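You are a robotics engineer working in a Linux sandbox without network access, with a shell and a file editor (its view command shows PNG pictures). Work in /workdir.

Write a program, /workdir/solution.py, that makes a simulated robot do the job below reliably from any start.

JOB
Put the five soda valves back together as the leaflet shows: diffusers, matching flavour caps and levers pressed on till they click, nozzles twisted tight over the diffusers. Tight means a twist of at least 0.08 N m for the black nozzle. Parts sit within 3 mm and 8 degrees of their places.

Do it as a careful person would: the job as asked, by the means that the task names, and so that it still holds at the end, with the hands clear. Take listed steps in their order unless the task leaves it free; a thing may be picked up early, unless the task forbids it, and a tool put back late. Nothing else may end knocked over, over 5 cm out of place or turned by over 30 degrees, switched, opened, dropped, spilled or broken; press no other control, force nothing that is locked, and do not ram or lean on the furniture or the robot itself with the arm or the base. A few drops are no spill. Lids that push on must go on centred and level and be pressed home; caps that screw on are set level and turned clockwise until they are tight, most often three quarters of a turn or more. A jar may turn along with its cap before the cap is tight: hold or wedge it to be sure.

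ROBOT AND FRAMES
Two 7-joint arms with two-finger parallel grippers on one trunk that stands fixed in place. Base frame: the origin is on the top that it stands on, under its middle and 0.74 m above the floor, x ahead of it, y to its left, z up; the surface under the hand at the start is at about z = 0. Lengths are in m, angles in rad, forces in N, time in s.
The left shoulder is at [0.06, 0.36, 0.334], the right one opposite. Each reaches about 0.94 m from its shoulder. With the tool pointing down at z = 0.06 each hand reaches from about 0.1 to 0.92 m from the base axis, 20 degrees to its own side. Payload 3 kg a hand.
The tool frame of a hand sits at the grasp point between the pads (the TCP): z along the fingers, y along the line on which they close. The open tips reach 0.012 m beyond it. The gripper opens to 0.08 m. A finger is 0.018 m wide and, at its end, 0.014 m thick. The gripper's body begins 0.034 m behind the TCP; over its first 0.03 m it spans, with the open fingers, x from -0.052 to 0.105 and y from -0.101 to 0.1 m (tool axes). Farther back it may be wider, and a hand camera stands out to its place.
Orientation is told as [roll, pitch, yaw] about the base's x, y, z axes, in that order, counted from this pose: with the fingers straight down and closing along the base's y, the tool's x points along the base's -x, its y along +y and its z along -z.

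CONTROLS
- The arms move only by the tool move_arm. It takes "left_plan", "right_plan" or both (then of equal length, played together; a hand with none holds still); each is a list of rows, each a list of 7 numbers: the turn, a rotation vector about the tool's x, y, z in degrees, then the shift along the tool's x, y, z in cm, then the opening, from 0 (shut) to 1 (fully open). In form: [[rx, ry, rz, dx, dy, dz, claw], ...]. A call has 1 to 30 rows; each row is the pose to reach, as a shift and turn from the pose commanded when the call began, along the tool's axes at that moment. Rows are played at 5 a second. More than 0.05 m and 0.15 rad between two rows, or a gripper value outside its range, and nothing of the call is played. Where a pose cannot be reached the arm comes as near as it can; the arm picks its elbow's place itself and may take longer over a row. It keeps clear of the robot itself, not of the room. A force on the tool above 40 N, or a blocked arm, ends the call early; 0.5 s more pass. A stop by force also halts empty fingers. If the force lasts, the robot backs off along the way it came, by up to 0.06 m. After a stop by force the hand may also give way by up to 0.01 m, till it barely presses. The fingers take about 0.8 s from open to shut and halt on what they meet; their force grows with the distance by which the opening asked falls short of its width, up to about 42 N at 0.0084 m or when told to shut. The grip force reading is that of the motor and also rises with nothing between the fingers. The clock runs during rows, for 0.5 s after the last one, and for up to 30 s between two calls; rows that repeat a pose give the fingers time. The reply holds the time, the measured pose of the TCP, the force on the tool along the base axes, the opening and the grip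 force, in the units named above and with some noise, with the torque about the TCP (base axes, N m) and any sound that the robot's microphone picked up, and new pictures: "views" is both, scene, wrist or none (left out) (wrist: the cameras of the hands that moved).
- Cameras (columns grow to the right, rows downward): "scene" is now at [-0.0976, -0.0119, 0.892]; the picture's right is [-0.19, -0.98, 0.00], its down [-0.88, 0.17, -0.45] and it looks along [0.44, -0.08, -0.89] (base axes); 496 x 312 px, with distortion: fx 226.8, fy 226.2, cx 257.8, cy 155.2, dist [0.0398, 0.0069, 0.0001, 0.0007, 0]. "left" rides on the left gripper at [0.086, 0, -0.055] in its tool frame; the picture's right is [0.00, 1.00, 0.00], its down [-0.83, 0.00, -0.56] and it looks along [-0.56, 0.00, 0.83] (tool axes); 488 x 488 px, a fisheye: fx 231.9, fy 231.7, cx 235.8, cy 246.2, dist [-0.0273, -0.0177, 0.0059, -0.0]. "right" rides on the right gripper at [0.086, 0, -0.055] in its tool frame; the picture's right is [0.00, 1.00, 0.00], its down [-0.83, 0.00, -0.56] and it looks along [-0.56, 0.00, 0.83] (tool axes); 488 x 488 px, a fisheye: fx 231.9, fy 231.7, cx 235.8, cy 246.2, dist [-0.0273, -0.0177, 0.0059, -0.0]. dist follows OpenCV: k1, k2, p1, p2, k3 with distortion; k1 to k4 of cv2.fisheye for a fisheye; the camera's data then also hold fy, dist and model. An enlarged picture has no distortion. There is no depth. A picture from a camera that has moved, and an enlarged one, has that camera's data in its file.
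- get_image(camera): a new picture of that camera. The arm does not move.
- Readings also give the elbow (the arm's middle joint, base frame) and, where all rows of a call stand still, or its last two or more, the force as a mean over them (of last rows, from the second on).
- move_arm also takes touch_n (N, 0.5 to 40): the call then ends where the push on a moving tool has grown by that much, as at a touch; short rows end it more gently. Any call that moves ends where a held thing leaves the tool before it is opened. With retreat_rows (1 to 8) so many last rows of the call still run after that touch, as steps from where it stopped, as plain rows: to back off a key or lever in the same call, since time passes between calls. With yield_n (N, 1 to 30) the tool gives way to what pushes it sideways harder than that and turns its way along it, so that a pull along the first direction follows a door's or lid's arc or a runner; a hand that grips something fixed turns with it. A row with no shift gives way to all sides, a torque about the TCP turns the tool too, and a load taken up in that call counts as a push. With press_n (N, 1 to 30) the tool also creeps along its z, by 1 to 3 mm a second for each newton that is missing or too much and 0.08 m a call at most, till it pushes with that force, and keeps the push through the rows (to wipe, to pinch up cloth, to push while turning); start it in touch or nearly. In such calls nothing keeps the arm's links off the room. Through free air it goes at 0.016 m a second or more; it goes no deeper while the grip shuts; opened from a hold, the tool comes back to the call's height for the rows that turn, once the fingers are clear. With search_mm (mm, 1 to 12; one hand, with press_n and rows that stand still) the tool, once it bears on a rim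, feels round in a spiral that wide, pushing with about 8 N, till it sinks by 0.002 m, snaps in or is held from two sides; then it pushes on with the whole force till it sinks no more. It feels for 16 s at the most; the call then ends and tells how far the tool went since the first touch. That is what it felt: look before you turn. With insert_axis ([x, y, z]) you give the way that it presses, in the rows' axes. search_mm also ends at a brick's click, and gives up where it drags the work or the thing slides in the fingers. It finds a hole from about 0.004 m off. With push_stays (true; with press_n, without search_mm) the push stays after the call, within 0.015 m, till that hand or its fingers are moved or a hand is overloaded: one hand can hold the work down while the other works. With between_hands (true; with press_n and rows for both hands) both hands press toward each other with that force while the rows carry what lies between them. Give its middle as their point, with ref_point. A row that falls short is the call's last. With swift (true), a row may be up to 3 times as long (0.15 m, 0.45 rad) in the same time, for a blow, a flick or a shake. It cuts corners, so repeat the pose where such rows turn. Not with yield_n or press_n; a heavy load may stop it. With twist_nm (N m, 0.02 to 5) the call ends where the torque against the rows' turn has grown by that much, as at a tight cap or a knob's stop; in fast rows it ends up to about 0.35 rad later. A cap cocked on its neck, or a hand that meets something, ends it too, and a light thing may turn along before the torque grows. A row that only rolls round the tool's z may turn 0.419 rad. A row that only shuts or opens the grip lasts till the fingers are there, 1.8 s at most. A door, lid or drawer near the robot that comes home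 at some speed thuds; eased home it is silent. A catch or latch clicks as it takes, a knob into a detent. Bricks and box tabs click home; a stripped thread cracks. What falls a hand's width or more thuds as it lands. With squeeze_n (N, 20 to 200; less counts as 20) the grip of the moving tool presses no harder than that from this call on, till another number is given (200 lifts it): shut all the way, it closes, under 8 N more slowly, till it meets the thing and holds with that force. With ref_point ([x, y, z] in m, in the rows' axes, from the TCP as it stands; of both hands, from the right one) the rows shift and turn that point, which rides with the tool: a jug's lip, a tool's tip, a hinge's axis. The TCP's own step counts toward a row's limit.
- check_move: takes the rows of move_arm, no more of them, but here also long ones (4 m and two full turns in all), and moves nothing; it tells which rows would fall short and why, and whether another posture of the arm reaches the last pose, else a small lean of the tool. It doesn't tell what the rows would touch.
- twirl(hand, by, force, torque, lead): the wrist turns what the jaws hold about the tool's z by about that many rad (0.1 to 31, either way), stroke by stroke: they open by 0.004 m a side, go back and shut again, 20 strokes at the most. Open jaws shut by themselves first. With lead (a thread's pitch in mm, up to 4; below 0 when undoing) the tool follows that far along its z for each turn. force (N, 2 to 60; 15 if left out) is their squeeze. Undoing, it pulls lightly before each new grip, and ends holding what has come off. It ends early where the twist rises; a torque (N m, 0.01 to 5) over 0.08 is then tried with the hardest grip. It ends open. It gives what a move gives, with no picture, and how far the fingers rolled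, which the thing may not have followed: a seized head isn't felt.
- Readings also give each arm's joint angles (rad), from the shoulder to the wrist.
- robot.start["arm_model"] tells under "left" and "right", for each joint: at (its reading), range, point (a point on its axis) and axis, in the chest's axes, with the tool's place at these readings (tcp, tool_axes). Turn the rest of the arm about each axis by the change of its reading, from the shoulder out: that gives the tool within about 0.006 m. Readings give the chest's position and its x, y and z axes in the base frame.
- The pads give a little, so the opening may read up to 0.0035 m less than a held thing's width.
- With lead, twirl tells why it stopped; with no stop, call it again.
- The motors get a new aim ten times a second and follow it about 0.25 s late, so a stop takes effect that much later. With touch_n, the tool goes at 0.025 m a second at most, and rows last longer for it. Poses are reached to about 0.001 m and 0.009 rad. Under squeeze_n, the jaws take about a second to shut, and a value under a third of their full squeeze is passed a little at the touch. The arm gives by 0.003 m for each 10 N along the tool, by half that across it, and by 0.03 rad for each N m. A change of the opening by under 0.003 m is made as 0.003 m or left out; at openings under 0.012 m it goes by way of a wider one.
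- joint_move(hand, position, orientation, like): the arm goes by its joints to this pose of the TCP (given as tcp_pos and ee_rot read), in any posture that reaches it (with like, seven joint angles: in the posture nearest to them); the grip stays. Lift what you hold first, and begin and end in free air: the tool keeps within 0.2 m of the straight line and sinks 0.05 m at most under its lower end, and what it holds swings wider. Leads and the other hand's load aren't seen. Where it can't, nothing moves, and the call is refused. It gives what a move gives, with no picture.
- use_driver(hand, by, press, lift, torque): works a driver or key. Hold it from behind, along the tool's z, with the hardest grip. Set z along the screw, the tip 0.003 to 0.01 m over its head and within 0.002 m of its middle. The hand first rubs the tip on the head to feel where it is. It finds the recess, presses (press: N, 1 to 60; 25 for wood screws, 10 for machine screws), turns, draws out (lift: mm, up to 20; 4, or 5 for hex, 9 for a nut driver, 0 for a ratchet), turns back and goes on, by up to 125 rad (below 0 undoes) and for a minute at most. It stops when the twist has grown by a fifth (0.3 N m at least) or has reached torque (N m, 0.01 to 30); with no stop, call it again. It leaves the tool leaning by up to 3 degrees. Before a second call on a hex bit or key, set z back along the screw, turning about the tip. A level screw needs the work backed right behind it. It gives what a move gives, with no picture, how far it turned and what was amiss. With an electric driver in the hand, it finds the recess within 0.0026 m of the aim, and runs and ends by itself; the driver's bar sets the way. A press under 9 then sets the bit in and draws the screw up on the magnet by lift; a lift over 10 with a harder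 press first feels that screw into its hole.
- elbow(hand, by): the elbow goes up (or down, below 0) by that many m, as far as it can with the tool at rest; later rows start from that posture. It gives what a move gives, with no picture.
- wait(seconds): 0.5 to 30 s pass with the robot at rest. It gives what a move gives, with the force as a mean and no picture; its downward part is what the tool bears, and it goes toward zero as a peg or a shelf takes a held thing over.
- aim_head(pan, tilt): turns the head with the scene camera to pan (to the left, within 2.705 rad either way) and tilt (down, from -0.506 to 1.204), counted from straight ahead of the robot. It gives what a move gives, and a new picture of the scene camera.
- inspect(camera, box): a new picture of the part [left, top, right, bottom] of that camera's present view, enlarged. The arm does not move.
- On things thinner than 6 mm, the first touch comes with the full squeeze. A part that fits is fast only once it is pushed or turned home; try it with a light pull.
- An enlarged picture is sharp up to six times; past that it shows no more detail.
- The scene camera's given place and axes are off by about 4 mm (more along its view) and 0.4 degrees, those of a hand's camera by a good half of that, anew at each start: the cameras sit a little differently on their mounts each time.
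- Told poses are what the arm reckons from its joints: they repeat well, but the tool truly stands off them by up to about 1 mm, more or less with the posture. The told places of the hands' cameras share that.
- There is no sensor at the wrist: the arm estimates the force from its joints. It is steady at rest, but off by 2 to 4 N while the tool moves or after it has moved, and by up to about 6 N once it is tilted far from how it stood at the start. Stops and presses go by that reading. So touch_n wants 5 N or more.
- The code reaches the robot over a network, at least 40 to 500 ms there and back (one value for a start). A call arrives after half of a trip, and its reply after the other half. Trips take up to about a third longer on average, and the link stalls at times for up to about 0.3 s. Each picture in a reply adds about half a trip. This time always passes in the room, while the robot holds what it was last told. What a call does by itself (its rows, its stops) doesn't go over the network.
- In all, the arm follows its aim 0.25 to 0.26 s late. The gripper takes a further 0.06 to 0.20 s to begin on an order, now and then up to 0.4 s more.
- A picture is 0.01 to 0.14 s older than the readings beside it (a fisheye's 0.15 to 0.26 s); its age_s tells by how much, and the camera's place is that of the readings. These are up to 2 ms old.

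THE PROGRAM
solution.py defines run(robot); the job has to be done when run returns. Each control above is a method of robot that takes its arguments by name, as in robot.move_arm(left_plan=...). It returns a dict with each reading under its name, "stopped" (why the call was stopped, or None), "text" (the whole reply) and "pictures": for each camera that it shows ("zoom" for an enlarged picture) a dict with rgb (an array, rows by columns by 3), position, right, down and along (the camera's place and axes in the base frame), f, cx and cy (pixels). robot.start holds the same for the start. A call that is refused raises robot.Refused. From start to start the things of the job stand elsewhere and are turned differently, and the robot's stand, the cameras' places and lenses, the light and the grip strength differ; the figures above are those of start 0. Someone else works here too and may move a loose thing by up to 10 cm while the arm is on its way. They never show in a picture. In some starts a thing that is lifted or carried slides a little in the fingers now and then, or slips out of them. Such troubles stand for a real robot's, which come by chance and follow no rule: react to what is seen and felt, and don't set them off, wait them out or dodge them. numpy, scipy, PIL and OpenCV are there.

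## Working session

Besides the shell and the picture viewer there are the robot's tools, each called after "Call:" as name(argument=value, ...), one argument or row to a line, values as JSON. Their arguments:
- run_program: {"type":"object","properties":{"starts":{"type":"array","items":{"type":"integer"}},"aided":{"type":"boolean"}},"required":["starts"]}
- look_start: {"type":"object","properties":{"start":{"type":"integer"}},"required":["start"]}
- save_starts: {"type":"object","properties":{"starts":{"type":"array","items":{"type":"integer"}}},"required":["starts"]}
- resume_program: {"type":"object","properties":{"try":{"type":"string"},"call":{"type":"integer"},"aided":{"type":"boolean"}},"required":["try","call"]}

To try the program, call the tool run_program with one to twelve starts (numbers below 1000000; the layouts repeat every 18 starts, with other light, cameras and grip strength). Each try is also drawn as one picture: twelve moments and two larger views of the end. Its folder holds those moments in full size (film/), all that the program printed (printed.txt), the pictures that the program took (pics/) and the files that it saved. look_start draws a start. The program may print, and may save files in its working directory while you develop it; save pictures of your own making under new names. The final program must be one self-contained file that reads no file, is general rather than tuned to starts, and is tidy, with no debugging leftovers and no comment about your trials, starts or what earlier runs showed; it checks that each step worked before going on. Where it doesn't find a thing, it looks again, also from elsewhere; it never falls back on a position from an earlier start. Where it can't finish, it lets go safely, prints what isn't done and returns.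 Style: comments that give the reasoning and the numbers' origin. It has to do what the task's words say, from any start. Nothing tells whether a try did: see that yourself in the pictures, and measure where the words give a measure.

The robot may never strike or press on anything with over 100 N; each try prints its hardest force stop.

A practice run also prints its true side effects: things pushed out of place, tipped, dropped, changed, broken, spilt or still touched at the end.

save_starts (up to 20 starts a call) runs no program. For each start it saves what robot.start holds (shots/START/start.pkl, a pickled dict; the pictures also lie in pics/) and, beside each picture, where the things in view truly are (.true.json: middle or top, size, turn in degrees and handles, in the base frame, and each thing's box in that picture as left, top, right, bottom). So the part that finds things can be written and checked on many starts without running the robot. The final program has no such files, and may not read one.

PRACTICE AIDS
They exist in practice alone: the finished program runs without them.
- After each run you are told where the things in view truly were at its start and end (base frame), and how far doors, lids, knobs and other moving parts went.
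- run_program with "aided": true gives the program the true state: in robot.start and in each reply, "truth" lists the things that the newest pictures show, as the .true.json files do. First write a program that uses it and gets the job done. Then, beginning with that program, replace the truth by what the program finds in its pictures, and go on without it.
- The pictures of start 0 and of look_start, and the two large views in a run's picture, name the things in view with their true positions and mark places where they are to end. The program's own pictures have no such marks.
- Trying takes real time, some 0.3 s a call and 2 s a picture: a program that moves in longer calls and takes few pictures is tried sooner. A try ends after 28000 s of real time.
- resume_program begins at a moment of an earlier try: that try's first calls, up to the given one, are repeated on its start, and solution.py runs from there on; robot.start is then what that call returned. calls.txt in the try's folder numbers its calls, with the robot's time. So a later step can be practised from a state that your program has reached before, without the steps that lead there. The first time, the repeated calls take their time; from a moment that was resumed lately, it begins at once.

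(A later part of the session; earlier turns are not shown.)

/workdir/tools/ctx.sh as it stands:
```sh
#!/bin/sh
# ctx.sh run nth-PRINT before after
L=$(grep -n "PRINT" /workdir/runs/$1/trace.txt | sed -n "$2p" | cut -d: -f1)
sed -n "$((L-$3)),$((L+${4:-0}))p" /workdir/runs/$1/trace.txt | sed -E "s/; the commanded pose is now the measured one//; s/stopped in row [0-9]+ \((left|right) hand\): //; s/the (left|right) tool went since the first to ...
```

Call:
run_program(
  starts=[4,21,31,34,29,36,37,39,42,43],
  aided=true,
)

```text
start 4: the program ran to its end; ended at 1241 s after 725 calls; force stops 0; side effects: none; picture: runs/028_start4/film.png
truly, at the start (base frame, m): white diffuser middle [0.64, 0.085, 0.011], turned -173.0 degrees; white diffuser middle [0.234, -0.093, 0.011], turned -102.0 degrees; white diffuser middle [0.193, 0.033, 0.011], turned -23.0 degrees; white diffuser middle [0.159, -0.061, 0.011], turned 81.0 degrees; white diffuser middle [0.483, -0.04, 0.011], turned 13.0 degrees; black nozzle middle [0.19, 0.125, 0.022], turned 0.0 degrees; black nozzle middle [0.11, -0.089, 0.022], turned 179.0 degrees; black nozzle middle [0.473, -0.12, 0.022], turned -60.0 degrees; black nozzle middle [0.462, 0.06, 0.022], turned -104.0 degrees; black nozzle middle [0.287, 0.117, 0.022], turned 132.0 degrees; brown flavour cap middle [0.586, -0.555, 0.009], turned -99.0 degrees; orange flavour cap middle [0.655, -0.473, 0.009], turned -107.0 degrees; blue flavour cap middle [0.263, -0.136, 0.009], turned 124.0 degrees; green flavour cap middle [0.272, -0.458, 0.009], turned -179.0 degrees; red flavour cap middle [0.215, -0.407, 0.009], turned -75.0 degrees; cup lever middle [0.425, -0.405, 0.05], turned -90.0 degrees
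truly, at the end (base frame, m): white diffuser middle [0.365, -0.198, 0.067], turned -79.0 degrees; white diffuser middle [0.365, -0.266, 0.067], turned -63.0 degrees; black nozzle middle [0.365, 0.006, 0.072], turned -150.0 degrees; black nozzle middle [0.365, -0.062, 0.072], turned 75.0 degrees; black nozzle middle [0.365, -0.198, 0.072], turned -178.0 degrees; black nozzle middle [0.365, -0.13, 0.072], turned -70.0 degrees; black nozzle middle [0.365, -0.266, 0.072], turned 23.0 degrees; brown flavour cap middle [0.313, 0.006, 0.059], turned -105.0 degrees; orange flavour cap middle [0.313, -0.062, 0.059], turned -177.0 degrees; blue flavour cap middle [0.313, -0.13, 0.059], turned 123.0 degrees; green flavour cap middle [0.313, -0.198, 0.059], turned -9.0 degrees; red flavour cap middle [0.313, -0.266, 0.059], turned 44.0 degrees; cup lever middle [0.417, -0.062, 0.094], turned -91.0 degrees; cup lever middle [0.417, -0.266, 0.094], turned -90.0 degrees; cup lever middle [0.417, -0.198, 0.094], turned -90.0 degrees; cup lever middle [0.417, -0.13, 0.094], turned -90.0 degrees
Looking again: the brown cap is not where it was
calls 725 clock 1241.4 real 1284

start 21: the program ran to its end; ended at 1282 s after 745 calls; force stops 0; side effects: none; picture: runs/028_start21/film.png
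truly, at the start (base frame, m): white diffuser middle [0.09, 0.22, 0.011], turned -11.0 degrees; white diffuser middle [0.442, 0.333, 0.011], turned 175.0 degrees; white diffuser middle [0.241, 0.093, 0.011], turned 118.0 degrees; white diffuser middle [0.206, 0.153, 0.011], turned 30.0 degrees; white diffuser middle [0.235, 0.246, 0.011], turned 46.0 degrees; black nozzle middle [0.314, 0.224, 0.022], turned -159.0 degrees; black nozzle middle [0.401, 0.194, 0.022], turned 144.0 degrees; black nozzle middle [0.448, 0.282, 0.022], turned -2.0 degrees; black nozzle middle [0.472, -0.024, 0.022], turned -30.0 degrees; black nozzle middle [0.221, 0.386, 0.022], turned -161.0 degrees; brown flavour cap middle [0.653, -0.269, 0.009], turned -95.0 degrees; orange flavour cap middle [0.328, -0.313, 0.009], turned -18.0 degrees; blue flavour cap middle [0.521, -0.263, 0.009], turned 27.0 degrees; green flavour cap middle [0.383, -0.402, 0.009], turned -33.0 degrees; red flavour cap middle [0.313, -0.242, 0.009], turned 56.0 degrees; cup lever middle [0.425, -0.305, 0.05], turned -90.0 degrees
truly, at the end (base frame, m): white diffuser middle [0.365, 0.038, 0.067], turned 26.0 degrees; black nozzle middle [0.365, -0.166, 0.072], turned 36.0 degrees; black nozzle middle [0.365, -0.03, 0.072], turned 13.0 degrees; black nozzle middle [0.365, 0.106, 0.072], turned -171.0 degrees; black nozzle middle [0.365, -0.098, 0.072], turned -147.0 degrees; black nozzle middle [0.365, 0.038, 0.072], turned -140.0 degrees; brown flavour cap middle [0.313, 0.106, 0.059], turned 180.0 degrees; orange flavour cap middle [0.313, 0.038, 0.059], turned 22.0 degrees; blue flavour cap middle [0.313, -0.03, 0.059], turned -170.0 degrees; green flavour cap middle [0.313, -0.098, 0.059], turned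 -55.0 degrees; red flavour cap middle [0.313, -0.166, 0.059], turned 161.0 degrees; cup lever middle [0.417, -0.098, 0.094], turned -90.0 degrees; cup lever middle [0.417, -0.03, 0.094], turned -90.0 degrees; cup lever middle [0.417, 0.038, 0.094], turned -90.0 degrees; cup lever middle [0.417, 0.106, 0.094], turned -90.0 degrees; cup lever middle [0.417, -0.166, 0.094], turned -90.0 degrees
Looking again: the black nozzle is not where it was
Looking again: the right arm does not get there
calls 745 clock 1281.5 real 1336

start 31: the program ran to its end; ended at 1547 s after 822 calls; force stops 0; side effects: none; picture: runs/028_start31/film.png
truly, at the start (base frame, m): white diffuser middle [0.322, 0.353, 0.011], turned 62.0 degrees; white diffuser middle [0.535, 0.291, 0.011], turned 20.0 degrees; white diffuser middle [0.29, 0.413, 0.011], turned 58.0 degrees; white diffuser middle [0.444, 0.52, 0.011], turned 137.0 degrees; black nozzle middle [0.46, 0.215, 0.022], turned 0.0 degrees; black nozzle middle [0.591, 0.494, 0.022], turned -114.0 degrees; black nozzle middle [0.466, 0.097, 0.022], turned 146.0 degrees; black nozzle middle [0.376, 0.431, 0.022], turned 153.0 degrees; brown flavour cap middle [0.629, -0.224, 0.009], turned 16.0 degrees; orange flavour cap middle [0.158, -0.276, 0.009], turned 29.0 degrees; blue flavour cap middle [0.352, -0.274, 0.009], turned 138.0 degrees; green flavour cap middle [0.231, -0.406, 0.009], turned 82.0 degrees; red flavour cap middle [0.145, -0.022, 0.009], turned -144.0 degrees; cup lever middle [0.425, -0.205, 0.05], turned -90.0 degrees; cup lever middle [0.425, -0.265, 0.05], turned -90.0 degrees; cup lever middle [0.425, -0.325, 0.05], turned -90.0 degrees
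truly, at the end (base frame, m): white diffuser middle [0.365, 0.206, 0.067], turned 123.0 degrees; white diffuser middle [0.365, 0.138, 0.067], turned 179.0 degrees; black nozzle middle [0.365, 0.138, 0.072], turned -44.0 degrees; black nozzle middle [0.365, -0.066, 0.072], turned 37.0 degrees; black nozzle middle [0.365, 0.002, 0.072], turned 17.0 degrees; black nozzle middle [0.365, 0.07, 0.072], turned 12.0 degrees; black nozzle middle [0.365, 0.206, 0.072], turned 3.0 degrees; brown flavour cap middle [0.313, 0.206, 0.059], turned -75.0 degrees; orange flavour cap middle [0.313, 0.138, 0.059], turned -117.0 degrees; blue flavour cap middle [0.313, 0.07, 0.059], turned 139.0 degrees; green flavour cap middle [0.313, 0.002, 0.059], turned -89.0 degrees; red flavour cap middle [0.313, -0.066, 0.059], turned -157.0 degrees; cup lever middle [0.417, -0.066, 0.094], turned -90.0 degrees; cup lever middle [0.417, 0.07, 0.094], turned -90.0 degrees; cup lever middle [0.417, 0.206, 0.094], turned -90.0 degrees; cup lever middle [0.417, 0.138, 0.094], turned -90.0 degrees
Looking again: the left arm does not get there
Looking again: the right arm does not get there
Looking again: the left arm does not get there
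calls 822 clock 1546.8 real 1442

start 34: the program ran to its end; ended at 2750 s after 1413 calls; force stops 0; side effects: none; picture: runs/028_start34/film.png
truly, at the start (base frame, m): white diffuser middle [0.312, 0.472, 0.011], turned 157.0 degrees; white diffuser middle [0.194, 0.381, 0.011], turned 122.0 degrees; white diffuser middle [0.256, 0.068, 0.011], turned 123.0 degrees; white diffuser middle [0.363, 0.42, 0.011], turned 25.0 degrees; white diffuser middle [0.512, 0.044, 0.011], turned -158.0 degrees; black nozzle middle [0.428, 0.275, 0.022], turned -57.0 degrees; black nozzle middle [0.293, 0.295, 0.022], turned 93.0 degrees; black nozzle middle [0.47, 0.183, 0.022], turned -39.0 degrees; black nozzle middle [0.269, 0.414, 0.022], turned 179.0 degrees; black nozzle middle [0.173, 0.222, 0.022], turned -66.0 degrees; brown flavour cap middle [0.479, -0.149, 0.009], turned -41.0 degrees; orange flavour cap middle [0.542, -0.291, 0.009], turned 117.0 degrees; blue flavour cap middle [0.559, -0.352, 0.009], turned 167.0 degrees; green flavour cap middle [0.161, -0.132, 0.009], turned -98.0 degrees; red flavour cap middle [0.462, -0.031, 0.009], turned 147.0 degrees; cup lever middle [0.425, -0.305, 0.05], turned -90.0 degrees
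truly, at the end (base frame, m): white diffuser middle [0.365, -0.098, 0.067], turned 157.0 degrees; white diffuser middle [0.365, -0.166, 0.067], turned 122.0 degrees; black nozzle middle [0.365, -0.166, 0.072], turned 116.0 degrees; black nozzle middle [0.365, 0.106, 0.072], turned -87.0 degrees; black nozzle middle [0.365, -0.03, 0.072], turned 88.0 degrees; black nozzle middle [0.365, -0.098, 0.072], turned 39.0 degrees; black nozzle middle [0.365, 0.038, 0.072], turned 90.0 degrees; brown flavour cap middle [0.313, 0.106, 0.059], turned 134.0 degrees; orange flavour cap middle [0.313, 0.038, 0.059], turned -62.0 degrees; blue flavour cap middle [0.313, -0.03, 0.059], turned -30.0 degrees; green flavour cap middle [0.313, -0.098, 0.059], turned -105.0 degrees; red flavour cap middle [0.313, -0.166, 0.059], turned -34.0 degrees; cup lever middle [0.417, -0.03, 0.094], turned -90.0 degrees; cup lever middle [0.417, -0.166, 0.094], turned -90.0 degrees; cup lever middle [0.417, -0.098, 0.094], turned -90.0 degrees; cup lever middle [0.366, 0.322, 0.004], turned 90.0 degrees
Looking again: the black lever slipped out of the fingers
Looking again: no lever is in view and in reach
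Looking again: the fingers missed the black lever
Looking again: no lever is in view and in reach
Looking again: no lever is in view and in reach
Looking again: the left arm does not get there
Looking again: the right arm does not get there
Looking again: the black lever is not where it was
Giving up: no headway with the levers
Not done: the lever of the orange valve.
calls 1411 clock 2750.1 real 2791

start 29: the program ran to its end; ended at 1187 s after 733 calls; force stops 0; side effects: none; picture: runs/028_start29/film.png
truly, at the start (base frame, m): white diffuser middle [0.385, 0.278, 0.011], turned 155.0 degrees; white diffuser middle [0.259, 0.275, 0.011], turned 110.0 degrees; white diffuser middle [0.303, 0.547, 0.011], turned 126.0 degrees; white diffuser middle [0.21, 0.281, 0.011], turned -116.0 degrees; white diffuser middle [0.506, 0.113, 0.011], turned -95.0 degrees; black nozzle middle [0.408, 0.37, 0.022], turned 156.0 degrees; black nozzle middle [0.23, 0.427, 0.022], turned -78.0 degrees; black nozzle middle [0.565, 0.465, 0.022], turned -160.0 degrees; black nozzle middle [0.48, 0.282, 0.022], turned 88.0 degrees; black nozzle middle [0.504, 0.027, 0.022], turned 137.0 degrees; brown flavour cap middle [0.498, -0.083, 0.009], turned -147.0 degrees; orange flavour cap middle [0.116, -0.179, 0.009], turned -9.0 degrees; blue flavour cap middle [0.369, -0.148, 0.009], turned -98.0 degrees; green flavour cap middle [0.24, -0.095, 0.009], turned 54.0 degrees; red flavour cap middle [0.541, -0.256, 0.009], turned 112.0 degrees; cup lever middle [0.425, -0.205, 0.05], turned -90.0 degrees
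truly, at the end (base frame, m): white diffuser middle [0.365, 0.138, 0.067], turned 121.0 degrees; white diffuser middle [0.365, 0.206, 0.067], turned 124.0 degrees; black nozzle middle [0.365, 0.206, 0.072], turned -18.0 degrees; black nozzle middle [0.365, 0.002, 0.072], turned -136.0 degrees; black nozzle middle [0.365, -0.066, 0.072], turned -12.0 degrees; black nozzle middle [0.365, 0.07, 0.072], turned -136.0 degrees; black nozzle middle [0.365, 0.138, 0.072], turned -101.0 degrees; brown flavour cap middle [0.313, 0.206, 0.059], turned -171.0 degrees; orange flavour cap middle [0.313, 0.138, 0.059], turned 144.0 degrees; blue flavour cap middle [0.313, 0.07, 0.059], turned 161.0 degrees; green flavour cap middle [0.313, 0.002, 0.059], turned 57.0 degrees; red flavour cap middle [0.313, -0.066, 0.059], turned -13.0 degrees; cup lever middle [0.417, -0.066, 0.094], turned -90.0 degrees; cup lever middle [0.417, 0.002, 0.094], turned -90.0 degrees; cup lever middle [0.417, 0.07, 0.094], turned -90.0 degrees; cup lever middle [0.417, 0.138, 0.094], turned -90.0 degrees
Looking again: the black nozzle has slid to the very tips of the fingers
Looking again: the fingers missed the blue cap
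calls 733 clock 1186.7 real 1263

start 36: the program ran to its end; ended at 1147 s after 755 calls; force stops 0; side effects: none; picture: runs/028_start36/film.png
truly, at the start (base frame, m): white diffuser middle [0.347, 0.097, 0.011], turned -175.0 degrees; white diffuser middle [0.278, -0.041, 0.011], turned -128.0 degrees; white diffuser middle [0.594, 0.296, 0.011], turned 70.0 degrees; white diffuser middle [0.493, -0.026, 0.011], turned 111.0 degrees; white diffuser middle [0.472, 0.039, 0.011], turned -174.0 degrees; black nozzle middle [0.39, 0.275, 0.022], turned -32.0 degrees; black nozzle middle [0.264, 0.014, 0.022], turned -69.0 degrees; black nozzle middle [0.32, 0.166, 0.022], turned -40.0 degrees; black nozzle middle [0.17, 0.027, 0.022], turned 72.0 degrees; black nozzle middle [0.484, -0.176, 0.022], turned 136.0 degrees; brown flavour cap middle [0.272, -0.472, 0.009], turned -142.0 degrees; orange flavour cap middle [0.512, -0.323, 0.009], turned 150.0 degrees; blue flavour cap middle [0.342, -0.353, 0.009], turned -178.0 degrees; green flavour cap middle [0.247, -0.219, 0.009], turned 23.0 degrees; red flavour cap middle [0.365, -0.476, 0.009], turned 130.0 degrees; cup lever middle [0.425, -0.405, 0.05], turned -90.0 degrees
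truly, at the end (base frame, m): white diffuser middle [0.365, -0.062, 0.067], turned -171.0 degrees; black nozzle middle [0.365, -0.266, 0.072], turned 110.0 degrees; black nozzle middle [0.365, 0.006, 0.072], turned 85.0 degrees; black nozzle middle [0.365, -0.13, 0.072], turned 96.0 degrees; black nozzle middle [0.365, -0.198, 0.072], turned -137.0 degrees; black nozzle middle [0.365, -0.062, 0.072], turned -93.0 degrees; brown flavour cap middle [0.313, 0.006, 0.059], turned 34.0 degrees; orange flavour cap middle [0.313, -0.062, 0.059], turned 130.0 degrees; blue flavour cap middle [0.313, -0.13, 0.059], turned 80.0 degrees; green flavour cap middle [0.313, -0.198, 0.059], turned 13.0 degrees; red flavour cap middle [0.313, -0.266, 0.059], turned -76.0 degrees; cup lever middle [0.417, -0.062, 0.094], turned -90.0 degrees; cup lever middle [0.417, 0.006, 0.094], turned -90.0 degrees; cup lever middle [0.417, -0.266, 0.094], turned -90.0 degrees; cup lever middle [0.417, -0.198, 0.094], turned -90.0 degrees; cup lever middle [0.417, -0.13, 0.094], turned -90.0 degrees
calls 755 clock 1146.5 real 1225

start 37: the program ran to its end; ended at 1208 s after 713 calls; force stops 0; side effects: none; picture: runs/028_start37/film.png
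truly, at the start (base frame, m): white diffuser middle [0.568, 0.264, 0.011], turned 174.0 degrees; white diffuser middle [0.188, 0.229, 0.011], turned -90.0 degrees; white diffuser middle [0.5, -0.109, 0.011], turned 43.0 degrees; white diffuser middle [0.558, 0.136, 0.011], turned 57.0 degrees; white diffuser middle [0.278, -0.017, 0.011], turned 146.0 degrees; black nozzle middle [0.507, 0.206, 0.022], turned 32.0 degrees; black nozzle middle [0.274, 0.314, 0.022], turned -63.0 degrees; black nozzle middle [0.392, 0.092, 0.022], turned 75.0 degrees; black nozzle middle [0.609, 0.331, 0.022], turned -108.0 degrees; black nozzle middle [0.137, -0.05, 0.022], turned 38.0 degrees; brown flavour cap middle [0.495, -0.171, 0.009], turned 146.0 degrees; orange flavour cap middle [0.327, -0.453, 0.009], turned -121.0 degrees; blue flavour cap middle [0.271, -0.452, 0.009], turned 57.0 degrees; green flavour cap middle [0.14, -0.149, 0.009], turned -121.0 degrees; red flavour cap middle [0.249, -0.174, 0.009], turned -78.0 degrees; cup lever middle [0.425, -0.405, 0.05], turned -90.0 degrees
truly, at the end (base frame, m): white diffuser middle [0.365, -0.062, 0.067], turned -79.0 degrees; black nozzle middle [0.365, 0.006, 0.072], turned 167.0 degrees; black nozzle middle [0.365, -0.062, 0.072], turned 37.0 degrees; black nozzle middle [0.365, -0.198, 0.072], turned -84.0 degrees; black nozzle middle [0.365, -0.266, 0.072], turned 26.0 degrees; black nozzle middle [0.365, -0.13, 0.072], turned 154.0 degrees; brown flavour cap middle [0.313, 0.006, 0.059], turned 132.0 degrees; orange flavour cap middle [0.313, -0.062, 0.059], turned 49.0 degrees; blue flavour cap middle [0.313, -0.13, 0.059], turned -138.0 degrees; green flavour cap middle [0.313, -0.198, 0.059], turned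 -141.0 degrees; red flavour cap middle [0.313, -0.266, 0.059], turned -62.0 degrees; cup lever middle [0.417, -0.198, 0.094], turned -90.0 degrees; cup lever middle [0.417, -0.13, 0.094], turned -90.0 degrees; cup lever middle [0.417, -0.062, 0.094], turned -90.0 degrees; cup lever middle [0.417, 0.006, 0.094], turned -90.0 degrees; cup lever middle [0.417, -0.266, 0.094], turned -90.0 degrees
Looking again: the white diffuser is not where it was
calls 713 clock 1207.9 real 1222

start 39: the program ran to its end; ended at 1300 s after 730 calls; force stops 12, the hardest at 64 N; side effects: none; picture: runs/028_start39/film.png
truly, at the start (base frame, m): white diffuser middle [0.09, 0.22, 0.011], turned -11.0 degrees; white diffuser middle [0.442, 0.333, 0.011], turned 175.0 degrees; white diffuser middle [0.241, 0.093, 0.011], turned 118.0 degrees; white diffuser middle [0.206, 0.153, 0.011], turned 30.0 degrees; white diffuser middle [0.235, 0.246, 0.011], turned 46.0 degrees; black nozzle middle [0.314, 0.224, 0.022], turned -159.0 degrees; black nozzle middle [0.401, 0.194, 0.022], turned 144.0 degrees; black nozzle middle [0.448, 0.282, 0.022], turned -2.0 degrees; black nozzle middle [0.472, -0.024, 0.022], turned -30.0 degrees; black nozzle middle [0.221, 0.386, 0.022], turned -161.0 degrees; brown flavour cap middle [0.653, -0.269, 0.009], turned -95.0 degrees; orange flavour cap middle [0.328, -0.313, 0.009], turned -18.0 degrees; blue flavour cap middle [0.521, -0.263, 0.009], turned 27.0 degrees; green flavour cap middle [0.383, -0.402, 0.009], turned -33.0 degrees; red flavour cap middle [0.313, -0.242, 0.009], turned 56.0 degrees; cup lever middle [0.425, -0.305, 0.05], turned -90.0 degrees
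truly, at the end (base frame, m): white diffuser middle [0.365, -0.098, 0.067], turned -150.0 degrees; white diffuser middle [0.365, -0.03, 0.067], turned -105.0 degrees; white diffuser middle [0.365, -0.166, 0.067], turned 141.0 degrees; white diffuser middle [0.365, 0.038, 0.067], turned 25.0 degrees; black nozzle middle [0.365, -0.166, 0.072], turned 93.0 degrees; black nozzle middle [0.365, -0.03, 0.072], turned 92.0 degrees; black nozzle middle [0.365, 0.106, 0.072], turned 130.0 degrees; black nozzle middle [0.365, 0.038, 0.072], turned -149.0 degrees; black nozzle middle [0.365, -0.098, 0.072], turned 39.0 degrees; brown flavour cap middle [0.313, 0.106, 0.059], turned 179.0 degrees; orange flavour cap middle [0.313, 0.038, 0.059], turned 22.0 degrees; blue flavour cap middle [0.313, -0.03, 0.059], turned 177.0 degrees; green flavour cap middle [0.383, -0.402, 0.009], turned -33.0 degrees; red flavour cap middle [0.313, -0.166, 0.059], turned 161.0 degrees; cup lever middle [0.425, -0.305, 0.05], turned -90.0 degrees; cup lever middle [0.425, -0.365, 0.05], turned -90.0 degrees
Looking again: stopped (right hand): the force on the tool passed its limit at 64 N (the readings are from after the stop); the commanded pose is now the measured one
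Looking again: stopped (right hand): the force on the tool passed its limit at 40 N (the readings are from after the stop); the commanded pose is now the measured one
Looking again: stopped (right hand): the force on the tool passed its limit at 40 N (the readings are from after the stop); the commanded pose is now the measured one
Looking again: stopped (right hand): the force on the tool passed its limit at 40 N (the readings are from after the stop); the commanded pose is now the measured one
Looking again: stopped (right hand): the force on the tool passed its limit at 40 N (the readings are from after the stop); the commanded pose is now the measured one
Looking again: stopped (right hand): the force on the tool passed its limit at 60 N (the readings are from after the stop); the commanded pose is now the measured one
Looking again: stopped (right hand): the force on the tool passed its limit at 40 N (the readings are from after the stop); the commanded pose is now the measured one
Looking again: stopped (right hand): the force on the tool passed its limit at 40 N (the readings are from after the stop); the commanded pose is now the measured one
Looking again: stopped (right hand): the force on the tool passed its limit at 40 N (the readings are from after the stop); the commanded pose is now the measured one
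Looking again: stopped (right hand): the force on the tool passed its limit at 63 N (the readings are from after the stop); the commanded pose is now the measured one
Looking again: stopped (right hand): the force on the tool passed its limit at 40 N (the readings are from after the stop); the commanded pose is now the measured one
Giving up: stopped (right hand): the force on the tool passed its limit at 40 N (the readings are from after the stop); the commanded pose is now the measured one
Not done: the cap of the green valve.
Not done: the lever of the red valve.
Not done: the lever of the green valve.
Not done: the lever of the blue valve.
Not done: the lever of the orange valve.
Not done: the lever of the brown valve.
calls 730 clock 1300.0 real 1319

start 42: the program ran to its end; ended at 1121 s after 701 calls; force stops 0; side effects: none; picture: runs/028_start42/film.png
truly, at the start (base frame, m): white diffuser middle [0.477, 0.124, 0.011], turned 61.0 degrees; white diffuser middle [0.534, 0.225, 0.011], turned -135.0 degrees; white diffuser middle [0.461, 0.326, 0.011], turned -70.0 degrees; white diffuser middle [0.282, 0.238, 0.011], turned -173.0 degrees; white diffuser middle [0.37, 0.297, 0.011], turned 67.0 degrees; black nozzle middle [0.279, 0.299, 0.022], turned 21.0 degrees; black nozzle middle [0.55, 0.284, 0.022], turned 112.0 degrees; black nozzle middle [0.467, 0.027, 0.022], turned 58.0 degrees; black nozzle middle [0.239, 0.172, 0.022], turned 107.0 degrees; black nozzle middle [0.26, 0.039, 0.022], turned -19.0 degrees; brown flavour cap middle [0.367, -0.325, 0.009], turned -102.0 degrees; orange flavour cap middle [0.237, -0.284, 0.009], turned -153.0 degrees; blue flavour cap middle [0.457, -0.512, 0.009], turned -55.0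 degrees; green flavour cap middle [0.213, -0.093, 0.009], turned 134.0 degrees; cup lever middle [0.425, -0.305, 0.05], turned -90.0 degrees; cup lever middle [0.425, -0.365, 0.05], turned -90.0 degrees
truly, at the end (base frame, m): white diffuser middle [0.365, 0.038, 0.067], turned 31.0 degrees; white diffuser middle [0.365, 0.106, 0.067], turned -68.0 degrees; white diffuser middle [0.365, -0.03, 0.067], turned -79.0 degrees; black nozzle middle [0.365, -0.166, 0.072], turned 152.0 degrees; black nozzle middle [0.365, 0.106, 0.072], turned -78.0 degrees; black nozzle middle [0.365, -0.098, 0.072], turned -62.0 degrees; black nozzle middle [0.365, -0.03, 0.072], turned -86.0 degrees; black nozzle middle [0.365, 0.038, 0.072], turned -138.0 degrees; brown flavour cap middle [0.313, 0.106, 0.059], turned -117.0 degrees; orange flavour cap middle [0.313, 0.038, 0.059], turned -16.0 degrees; blue flavour cap middle [0.313, -0.03, 0.059], turned -125.0 degrees; green flavour cap middle [0.313, -0.098, 0.059], turned 134.0 degrees; red flavour cap middle [0.313, -0.166, 0.059], turned -111.0 degrees; cup lever middle [0.417, -0.03, 0.094], turned -90.0 degrees; cup lever middle [0.417, 0.106, 0.094], turned -90.0 degrees; cup lever middle [0.417, -0.166, 0.094], turned -90.0 degrees
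calls 701 clock 1120.9 real 1199

start 43: the program ran to its end; ended at 1287 s after 734 calls; force stops 0; side effects: none; picture: runs/028_start43/film.png
truly, at the start (base frame, m): white diffuser middle [0.251, -0.016, 0.011], turned 3.0 degrees; white diffuser middle [0.455, 0.333, 0.011], turned 75.0 degrees; white diffuser middle [0.27, 0.115, 0.011], turned 149.0 degrees; white diffuser middle [0.183, 0.333, 0.011], turned 33.0 degrees; white diffuser middle [0.506, 0.113, 0.011], turned 7.0 degrees; black nozzle middle [0.378, 0.43, 0.022], turned -35.0 degrees; black nozzle middle [0.267, 0.379, 0.022], turned 120.0 degrees; black nozzle middle [0.163, 0.155, 0.022], turned -26.0 degrees; black nozzle middle [0.518, 0.36, 0.022], turned -65.0 degrees; black nozzle middle [0.259, 0.254, 0.022], turned -47.0 degrees; brown flavour cap middle [0.206, -0.277, 0.009], turned 138.0 degrees; orange flavour cap middle [0.266, -0.192, 0.009], turned 125.0 degrees; blue flavour cap middle [0.476, -0.163, 0.009], turned 55.0 degrees; green flavour cap middle [0.546, -0.34, 0.009], turned -22.0 degrees; red flavour cap middle [0.281, -0.293, 0.009], turned 6.0 degrees; cup lever middle [0.425, -0.305, 0.05], turned -90.0 degrees
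truly, at the end (base frame, m): white diffuser middle [0.365, 0.106, 0.067], turned 76.0 degrees; white diffuser middle [0.365, 0.038, 0.067], turned -87.0 degrees; black nozzle middle [0.365, 0.106, 0.072], turned 126.0 degrees; black nozzle middle [0.365, 0.038, 0.072], turned 56.0 degrees; black nozzle middle [0.365, -0.03, 0.072], turned -150.0 degrees; black nozzle middle [0.365, -0.166, 0.072], turned 125.0 degrees; black nozzle middle [0.365, -0.098, 0.072], turned 167.0 degrees; brown flavour cap middle [0.313, 0.106, 0.059], turned -17.0 degrees; orange flavour cap middle [0.313, 0.038, 0.059], turned 124.0 degrees; blue flavour cap middle [0.313, -0.03, 0.059], turned -106.0 degrees; green flavour cap middle [0.313, -0.098, 0.059], turned 108.0 degrees; red flavour cap middle [0.313, -0.166, 0.059], turned -19.0 degrees; cup lever middle [0.417, -0.098, 0.094], turned -90.0 degrees; cup lever middle [0.417, -0.03, 0.094], turned -90.0 degrees; cup lever middle [0.417, 0.038, 0.094], turned -90.0 degrees; cup lever middle [0.417, -0.166, 0.094], turned -90.0 degrees
calls 734 clock 1287.1 real 1337
```

```bash
cd /workdir; W=210 tools/ctx.sh 028_start39 1 12 10
```

```text
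[536 972s] . move_ l  [0.3138 -0.0298 0.0651] [-0.006 -0.002 -0.002] [-0.3 -0.1 0.0] 0.0343 j3 0.005  
[537 973s] . move_ l  [0.3121 -0.0298 0.1274] [-0.006 -0.002 -0.002] [-0.9 -0.8 0.1] 0.0343 j3 0.01  
[538 973s] fit_seated blue cap [ 0.312  -0.0304  0.059 ] sup 0.83 moved [0. 0. 0.] axis [0. 0. 1.] vs truth [-1.  -0.4  0. ] tilt 0 blue flavour cap 0.2s
[538 973s] plan green cap [ 0.384 -0.402] right valve 1 to [ 0.3131 -0.0981  0.05  ] grips 1 pitch 32 cost 5.12 4.1s
[539 980s] . joint l  [0.4345 0.0668 0.2832] [0.077 0.098 0.002] [-1.5 -2.4 -0.8] 0.0343 j3 0.019  
[540 982s] . joint l  [0.4418 0.2279 0.4605] [0.082 0.239 0.007] [-0.2 -2.1 -2.0] 0.0343 j3 0.007  
[541 983s] . joint l  [0.3098 0.3601 0.62] [0.001 0.38 -0.002] [-0.1 -2.7 -1.5] 0.0343 j3 -0.002  
[543 986s] . move_ r  [0.3098 -0.3597 0.6199] [-0.004 0.381 -0.004] [1.3 3.3 1.8] 0.0339 j3 -0.002  
[544 987s] . joint r  [0.3498 -0.3599 0.6196] [-0.002 0.382 -0.004] [-0.8 3.3 1.0] 0.0339 j3 -0.002  
[545 989s] . joint r  [0.4839 -0.2303 0.4815] [0.768 0.357 -0.093] [-1.2 4.3 0.4] 0.0339 j3 -0.012  
[546 991s] . joint r  [0.5615 -0.2823 0.3108] [0.974 0.824 -0.991] [-1.3 4.0 1.2] 0.0339 j3 -0.04  
[547 993s] . joint r  [0.4019 -0.398 0.107] [0.065 0.707 -2.63] [-1.7 1.9 0.3] 0.0339 j3 -0.051 ['stopped (right hand): the force on the tool passed its limit at 64 N (the readings are from after the stop)'] 
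[547 993s] PRINT Looking again: stopped (right hand): the force on the tool passed its limit at 64 N (the readings are from after the stop)
[548 994s] . move_ r  [0.3815 -0.4071 0.1633] [0.064 0.709 -2.628] [-0.2 1.8 -1.3] 0.0339 j3 -0.079  
[549 996s] . joint r  [0.3817 -0.407 0.1632] [0.064 0.709 -2.627] [-0.2 1.6 -0.6] 0.0339 j3 -0.002  
[550 997s] . joint r  [0.5064 -0.2737 0.3699] [0.829 0.733 -0.994] [-2.2 1.6 -1.1] 0.0339 j3 -0.007  
[551 999s] . joint r  [0.4299 -0.2477 0.4994] [0.6 0.33 -0.194] [0.2 4.1 0.4] 0.0339 j3 -0.03  
[552 1001s] . joint r  [0.3097 -0.36 0.6199] [0.006 0.382 0.0] [0.5 3.5 -0.3] 0.0339 j3 -0.007  
[554 1004s] . move_ l  [0.3098 0.36 0.6199] [0.003 0.384 -0.002] [-0.1 -1.6 -2.4] 0.0794 j3 -0.002  
[557 1006s] . move_ r  [0.3101 -0.3598 0.6197] [0.003 0.384 0.002] [0.5 3.5 -0.3] 0.0801 j3 -0.007  
[559 1006s] locate [ 0.456 -0.364  0. ] 0.026 0.61 0.8s
[559 1006s] find_levers [array([ 0.424 -0.305]) array([ 0.426 -0.365]) array([ 0.428 -0.425]) array([ 0.485 -0.333]) array([ 0.487 -0.393])] 0.1s
[559 1006s] find_parts ['green cap [ 0.384 -0.402]'] 1.8s
```

View /workdir/runs/028_start39/film.png

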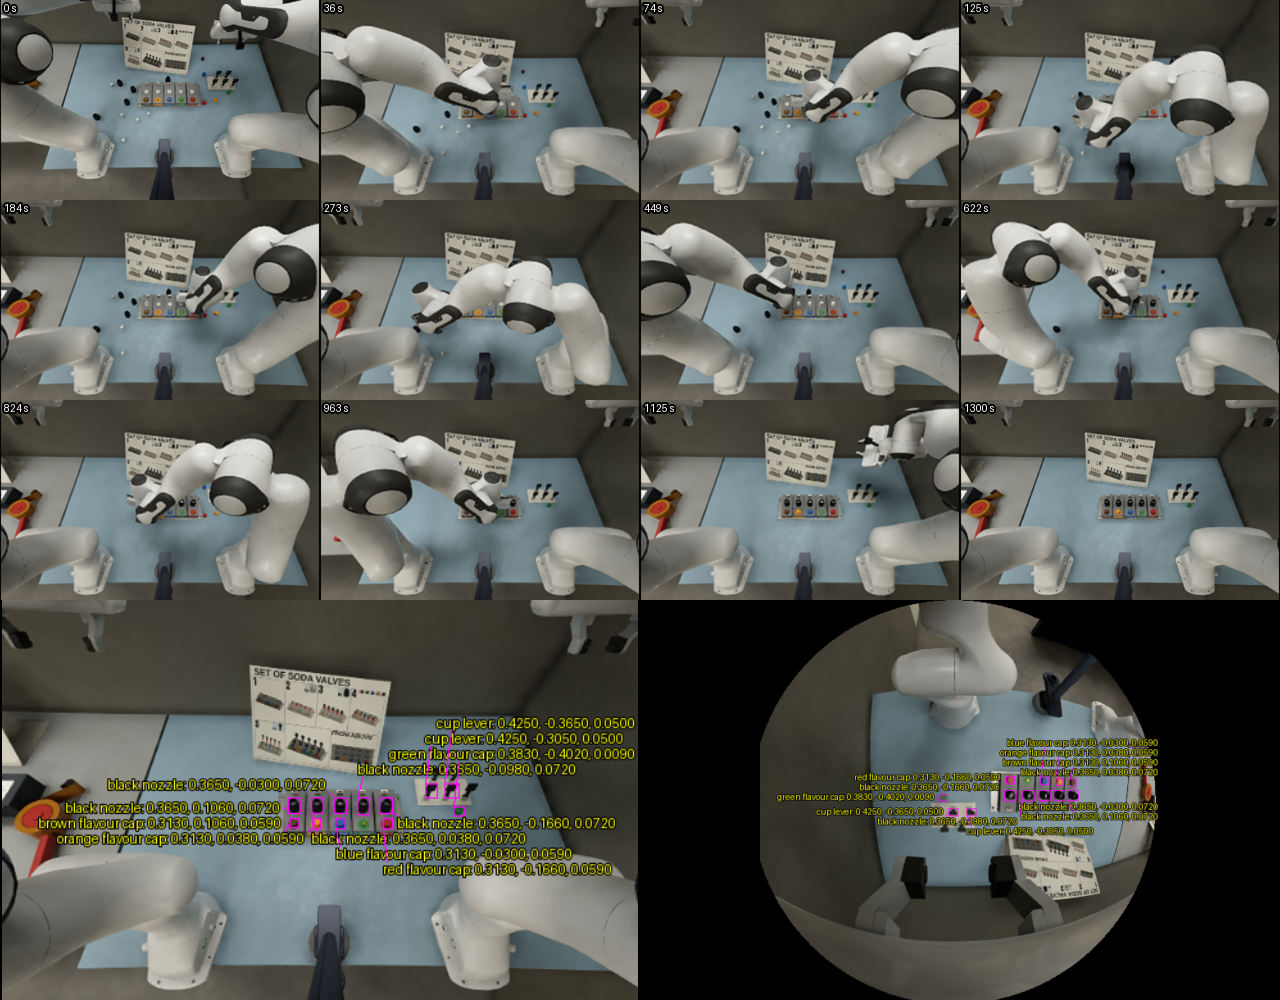

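```bash
cd /workdir; grep -n "^54[4-8]" runs/028_start39/calls.txt | cut -c1-420; head -30 tools/plansim.py
```

```text
544:544 986.8 s joint_move
545:545 988.8 s joint_move
546:546 990.8 s joint_move
547:547 992.8 s joint_move
548:548 994.5 s move_arm
exec(open('/workdir/tools/dev.py').read())
import json
class R: pass
def scene_of(i):
    T={}
    for f in glob.glob(f'/workdir/shots/{i%18}/pics/*.true.json'):
        for t in json.load(open(f))['things']: T[(t['name'],tuple(t['centre']))]=t
    lv=[t['centre'] for t in T.values() if 'lever' in t['name']][0]
    rack=level(lv[0]+0.03,lv[1]-0.06); block=rack@level(-0.09,0.335); bx,by=block.origin[:2]
    rng=np.random.default_rng(i)
    sc=Scene((np.array([0,by-0.66]),np.array([bx+0.43,by+0.64])),block,rack,block@level(rng.uniform(0.17,0.22),rng.uniform(-.02,.03),0,rng.uniform(-.11,.11)))
    sc.flavours=['red','green','blue','orange','brown']
    K={'diffuser':DIFFUSER,'nozzle':NOZZLE,'cap':CAP}
    sc.loose=[Part(K[t['name'].split()[-1]],t['name'].split()[0],level(*t['centre'][:2])) for t in T.values() if 'lever' not in t['name']]
    if i>=18:
        sc.loose=[]
        for kind,(y0,y1) in ((DIFFUSER,(0,.52)),(NOZZLE,(-.05,.52)),(CAP,(-.5,.05))):
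            k=0
            while k<5:
                q=block.outward([rng.uniform(-.27,.29),rng.uniform(y0,y1),0]); r=kind.radius
                u=block.inward(q); v=rack.inward(q); w=sc.leaflet.inward(q)
                if abs(u[0])<.078+r and abs(u[1])<.193+r or abs(v[0])<.052+r and abs(v[1])<.087+r or w[0]>-.045 and abs(w[1])<.23: continue
                if any(np.linalg.norm(p.frame.origin-q)<.05 for p in sc.loose) or np.hypot(*q[:2])<.16 or np.hypot(q[0]-.06,abs(q[1])-.36)<.125 or np.hypot(u[0]/.3,(abs(u[1])-.25)/.3)>1.05: continue
                sc.loose.append(Part(kind,sc.flavours[k] if kind is CAP else 'x',level(*q))); k+=1
    else:
        # keep the sheet behind the parts
        while any(sc.leaflet.inward(p.middle)[0]>-.04 and abs(sc.leaflet.inward(p.middle)[1])<.17 for p in sc.loose): sc.leaflet=sc.leaflet@level(.005)
        while any(sc.leaflet.inward(p.middle)[0]>-.02 and 0<sc.leaflet.inward(p.middle)[1]<.24 for p in sc.loose): sc.leaflet=sc.leaflet@level(0,-.005)
    if i<18:
        sc.loose=[Part(K[n.split()[-1]],n.split()[0],level(*c[:2])) for n,c in pickle.load(open('/workdir/tools/lay.pkl','rb'))[i] if 'lever' not in n]
```

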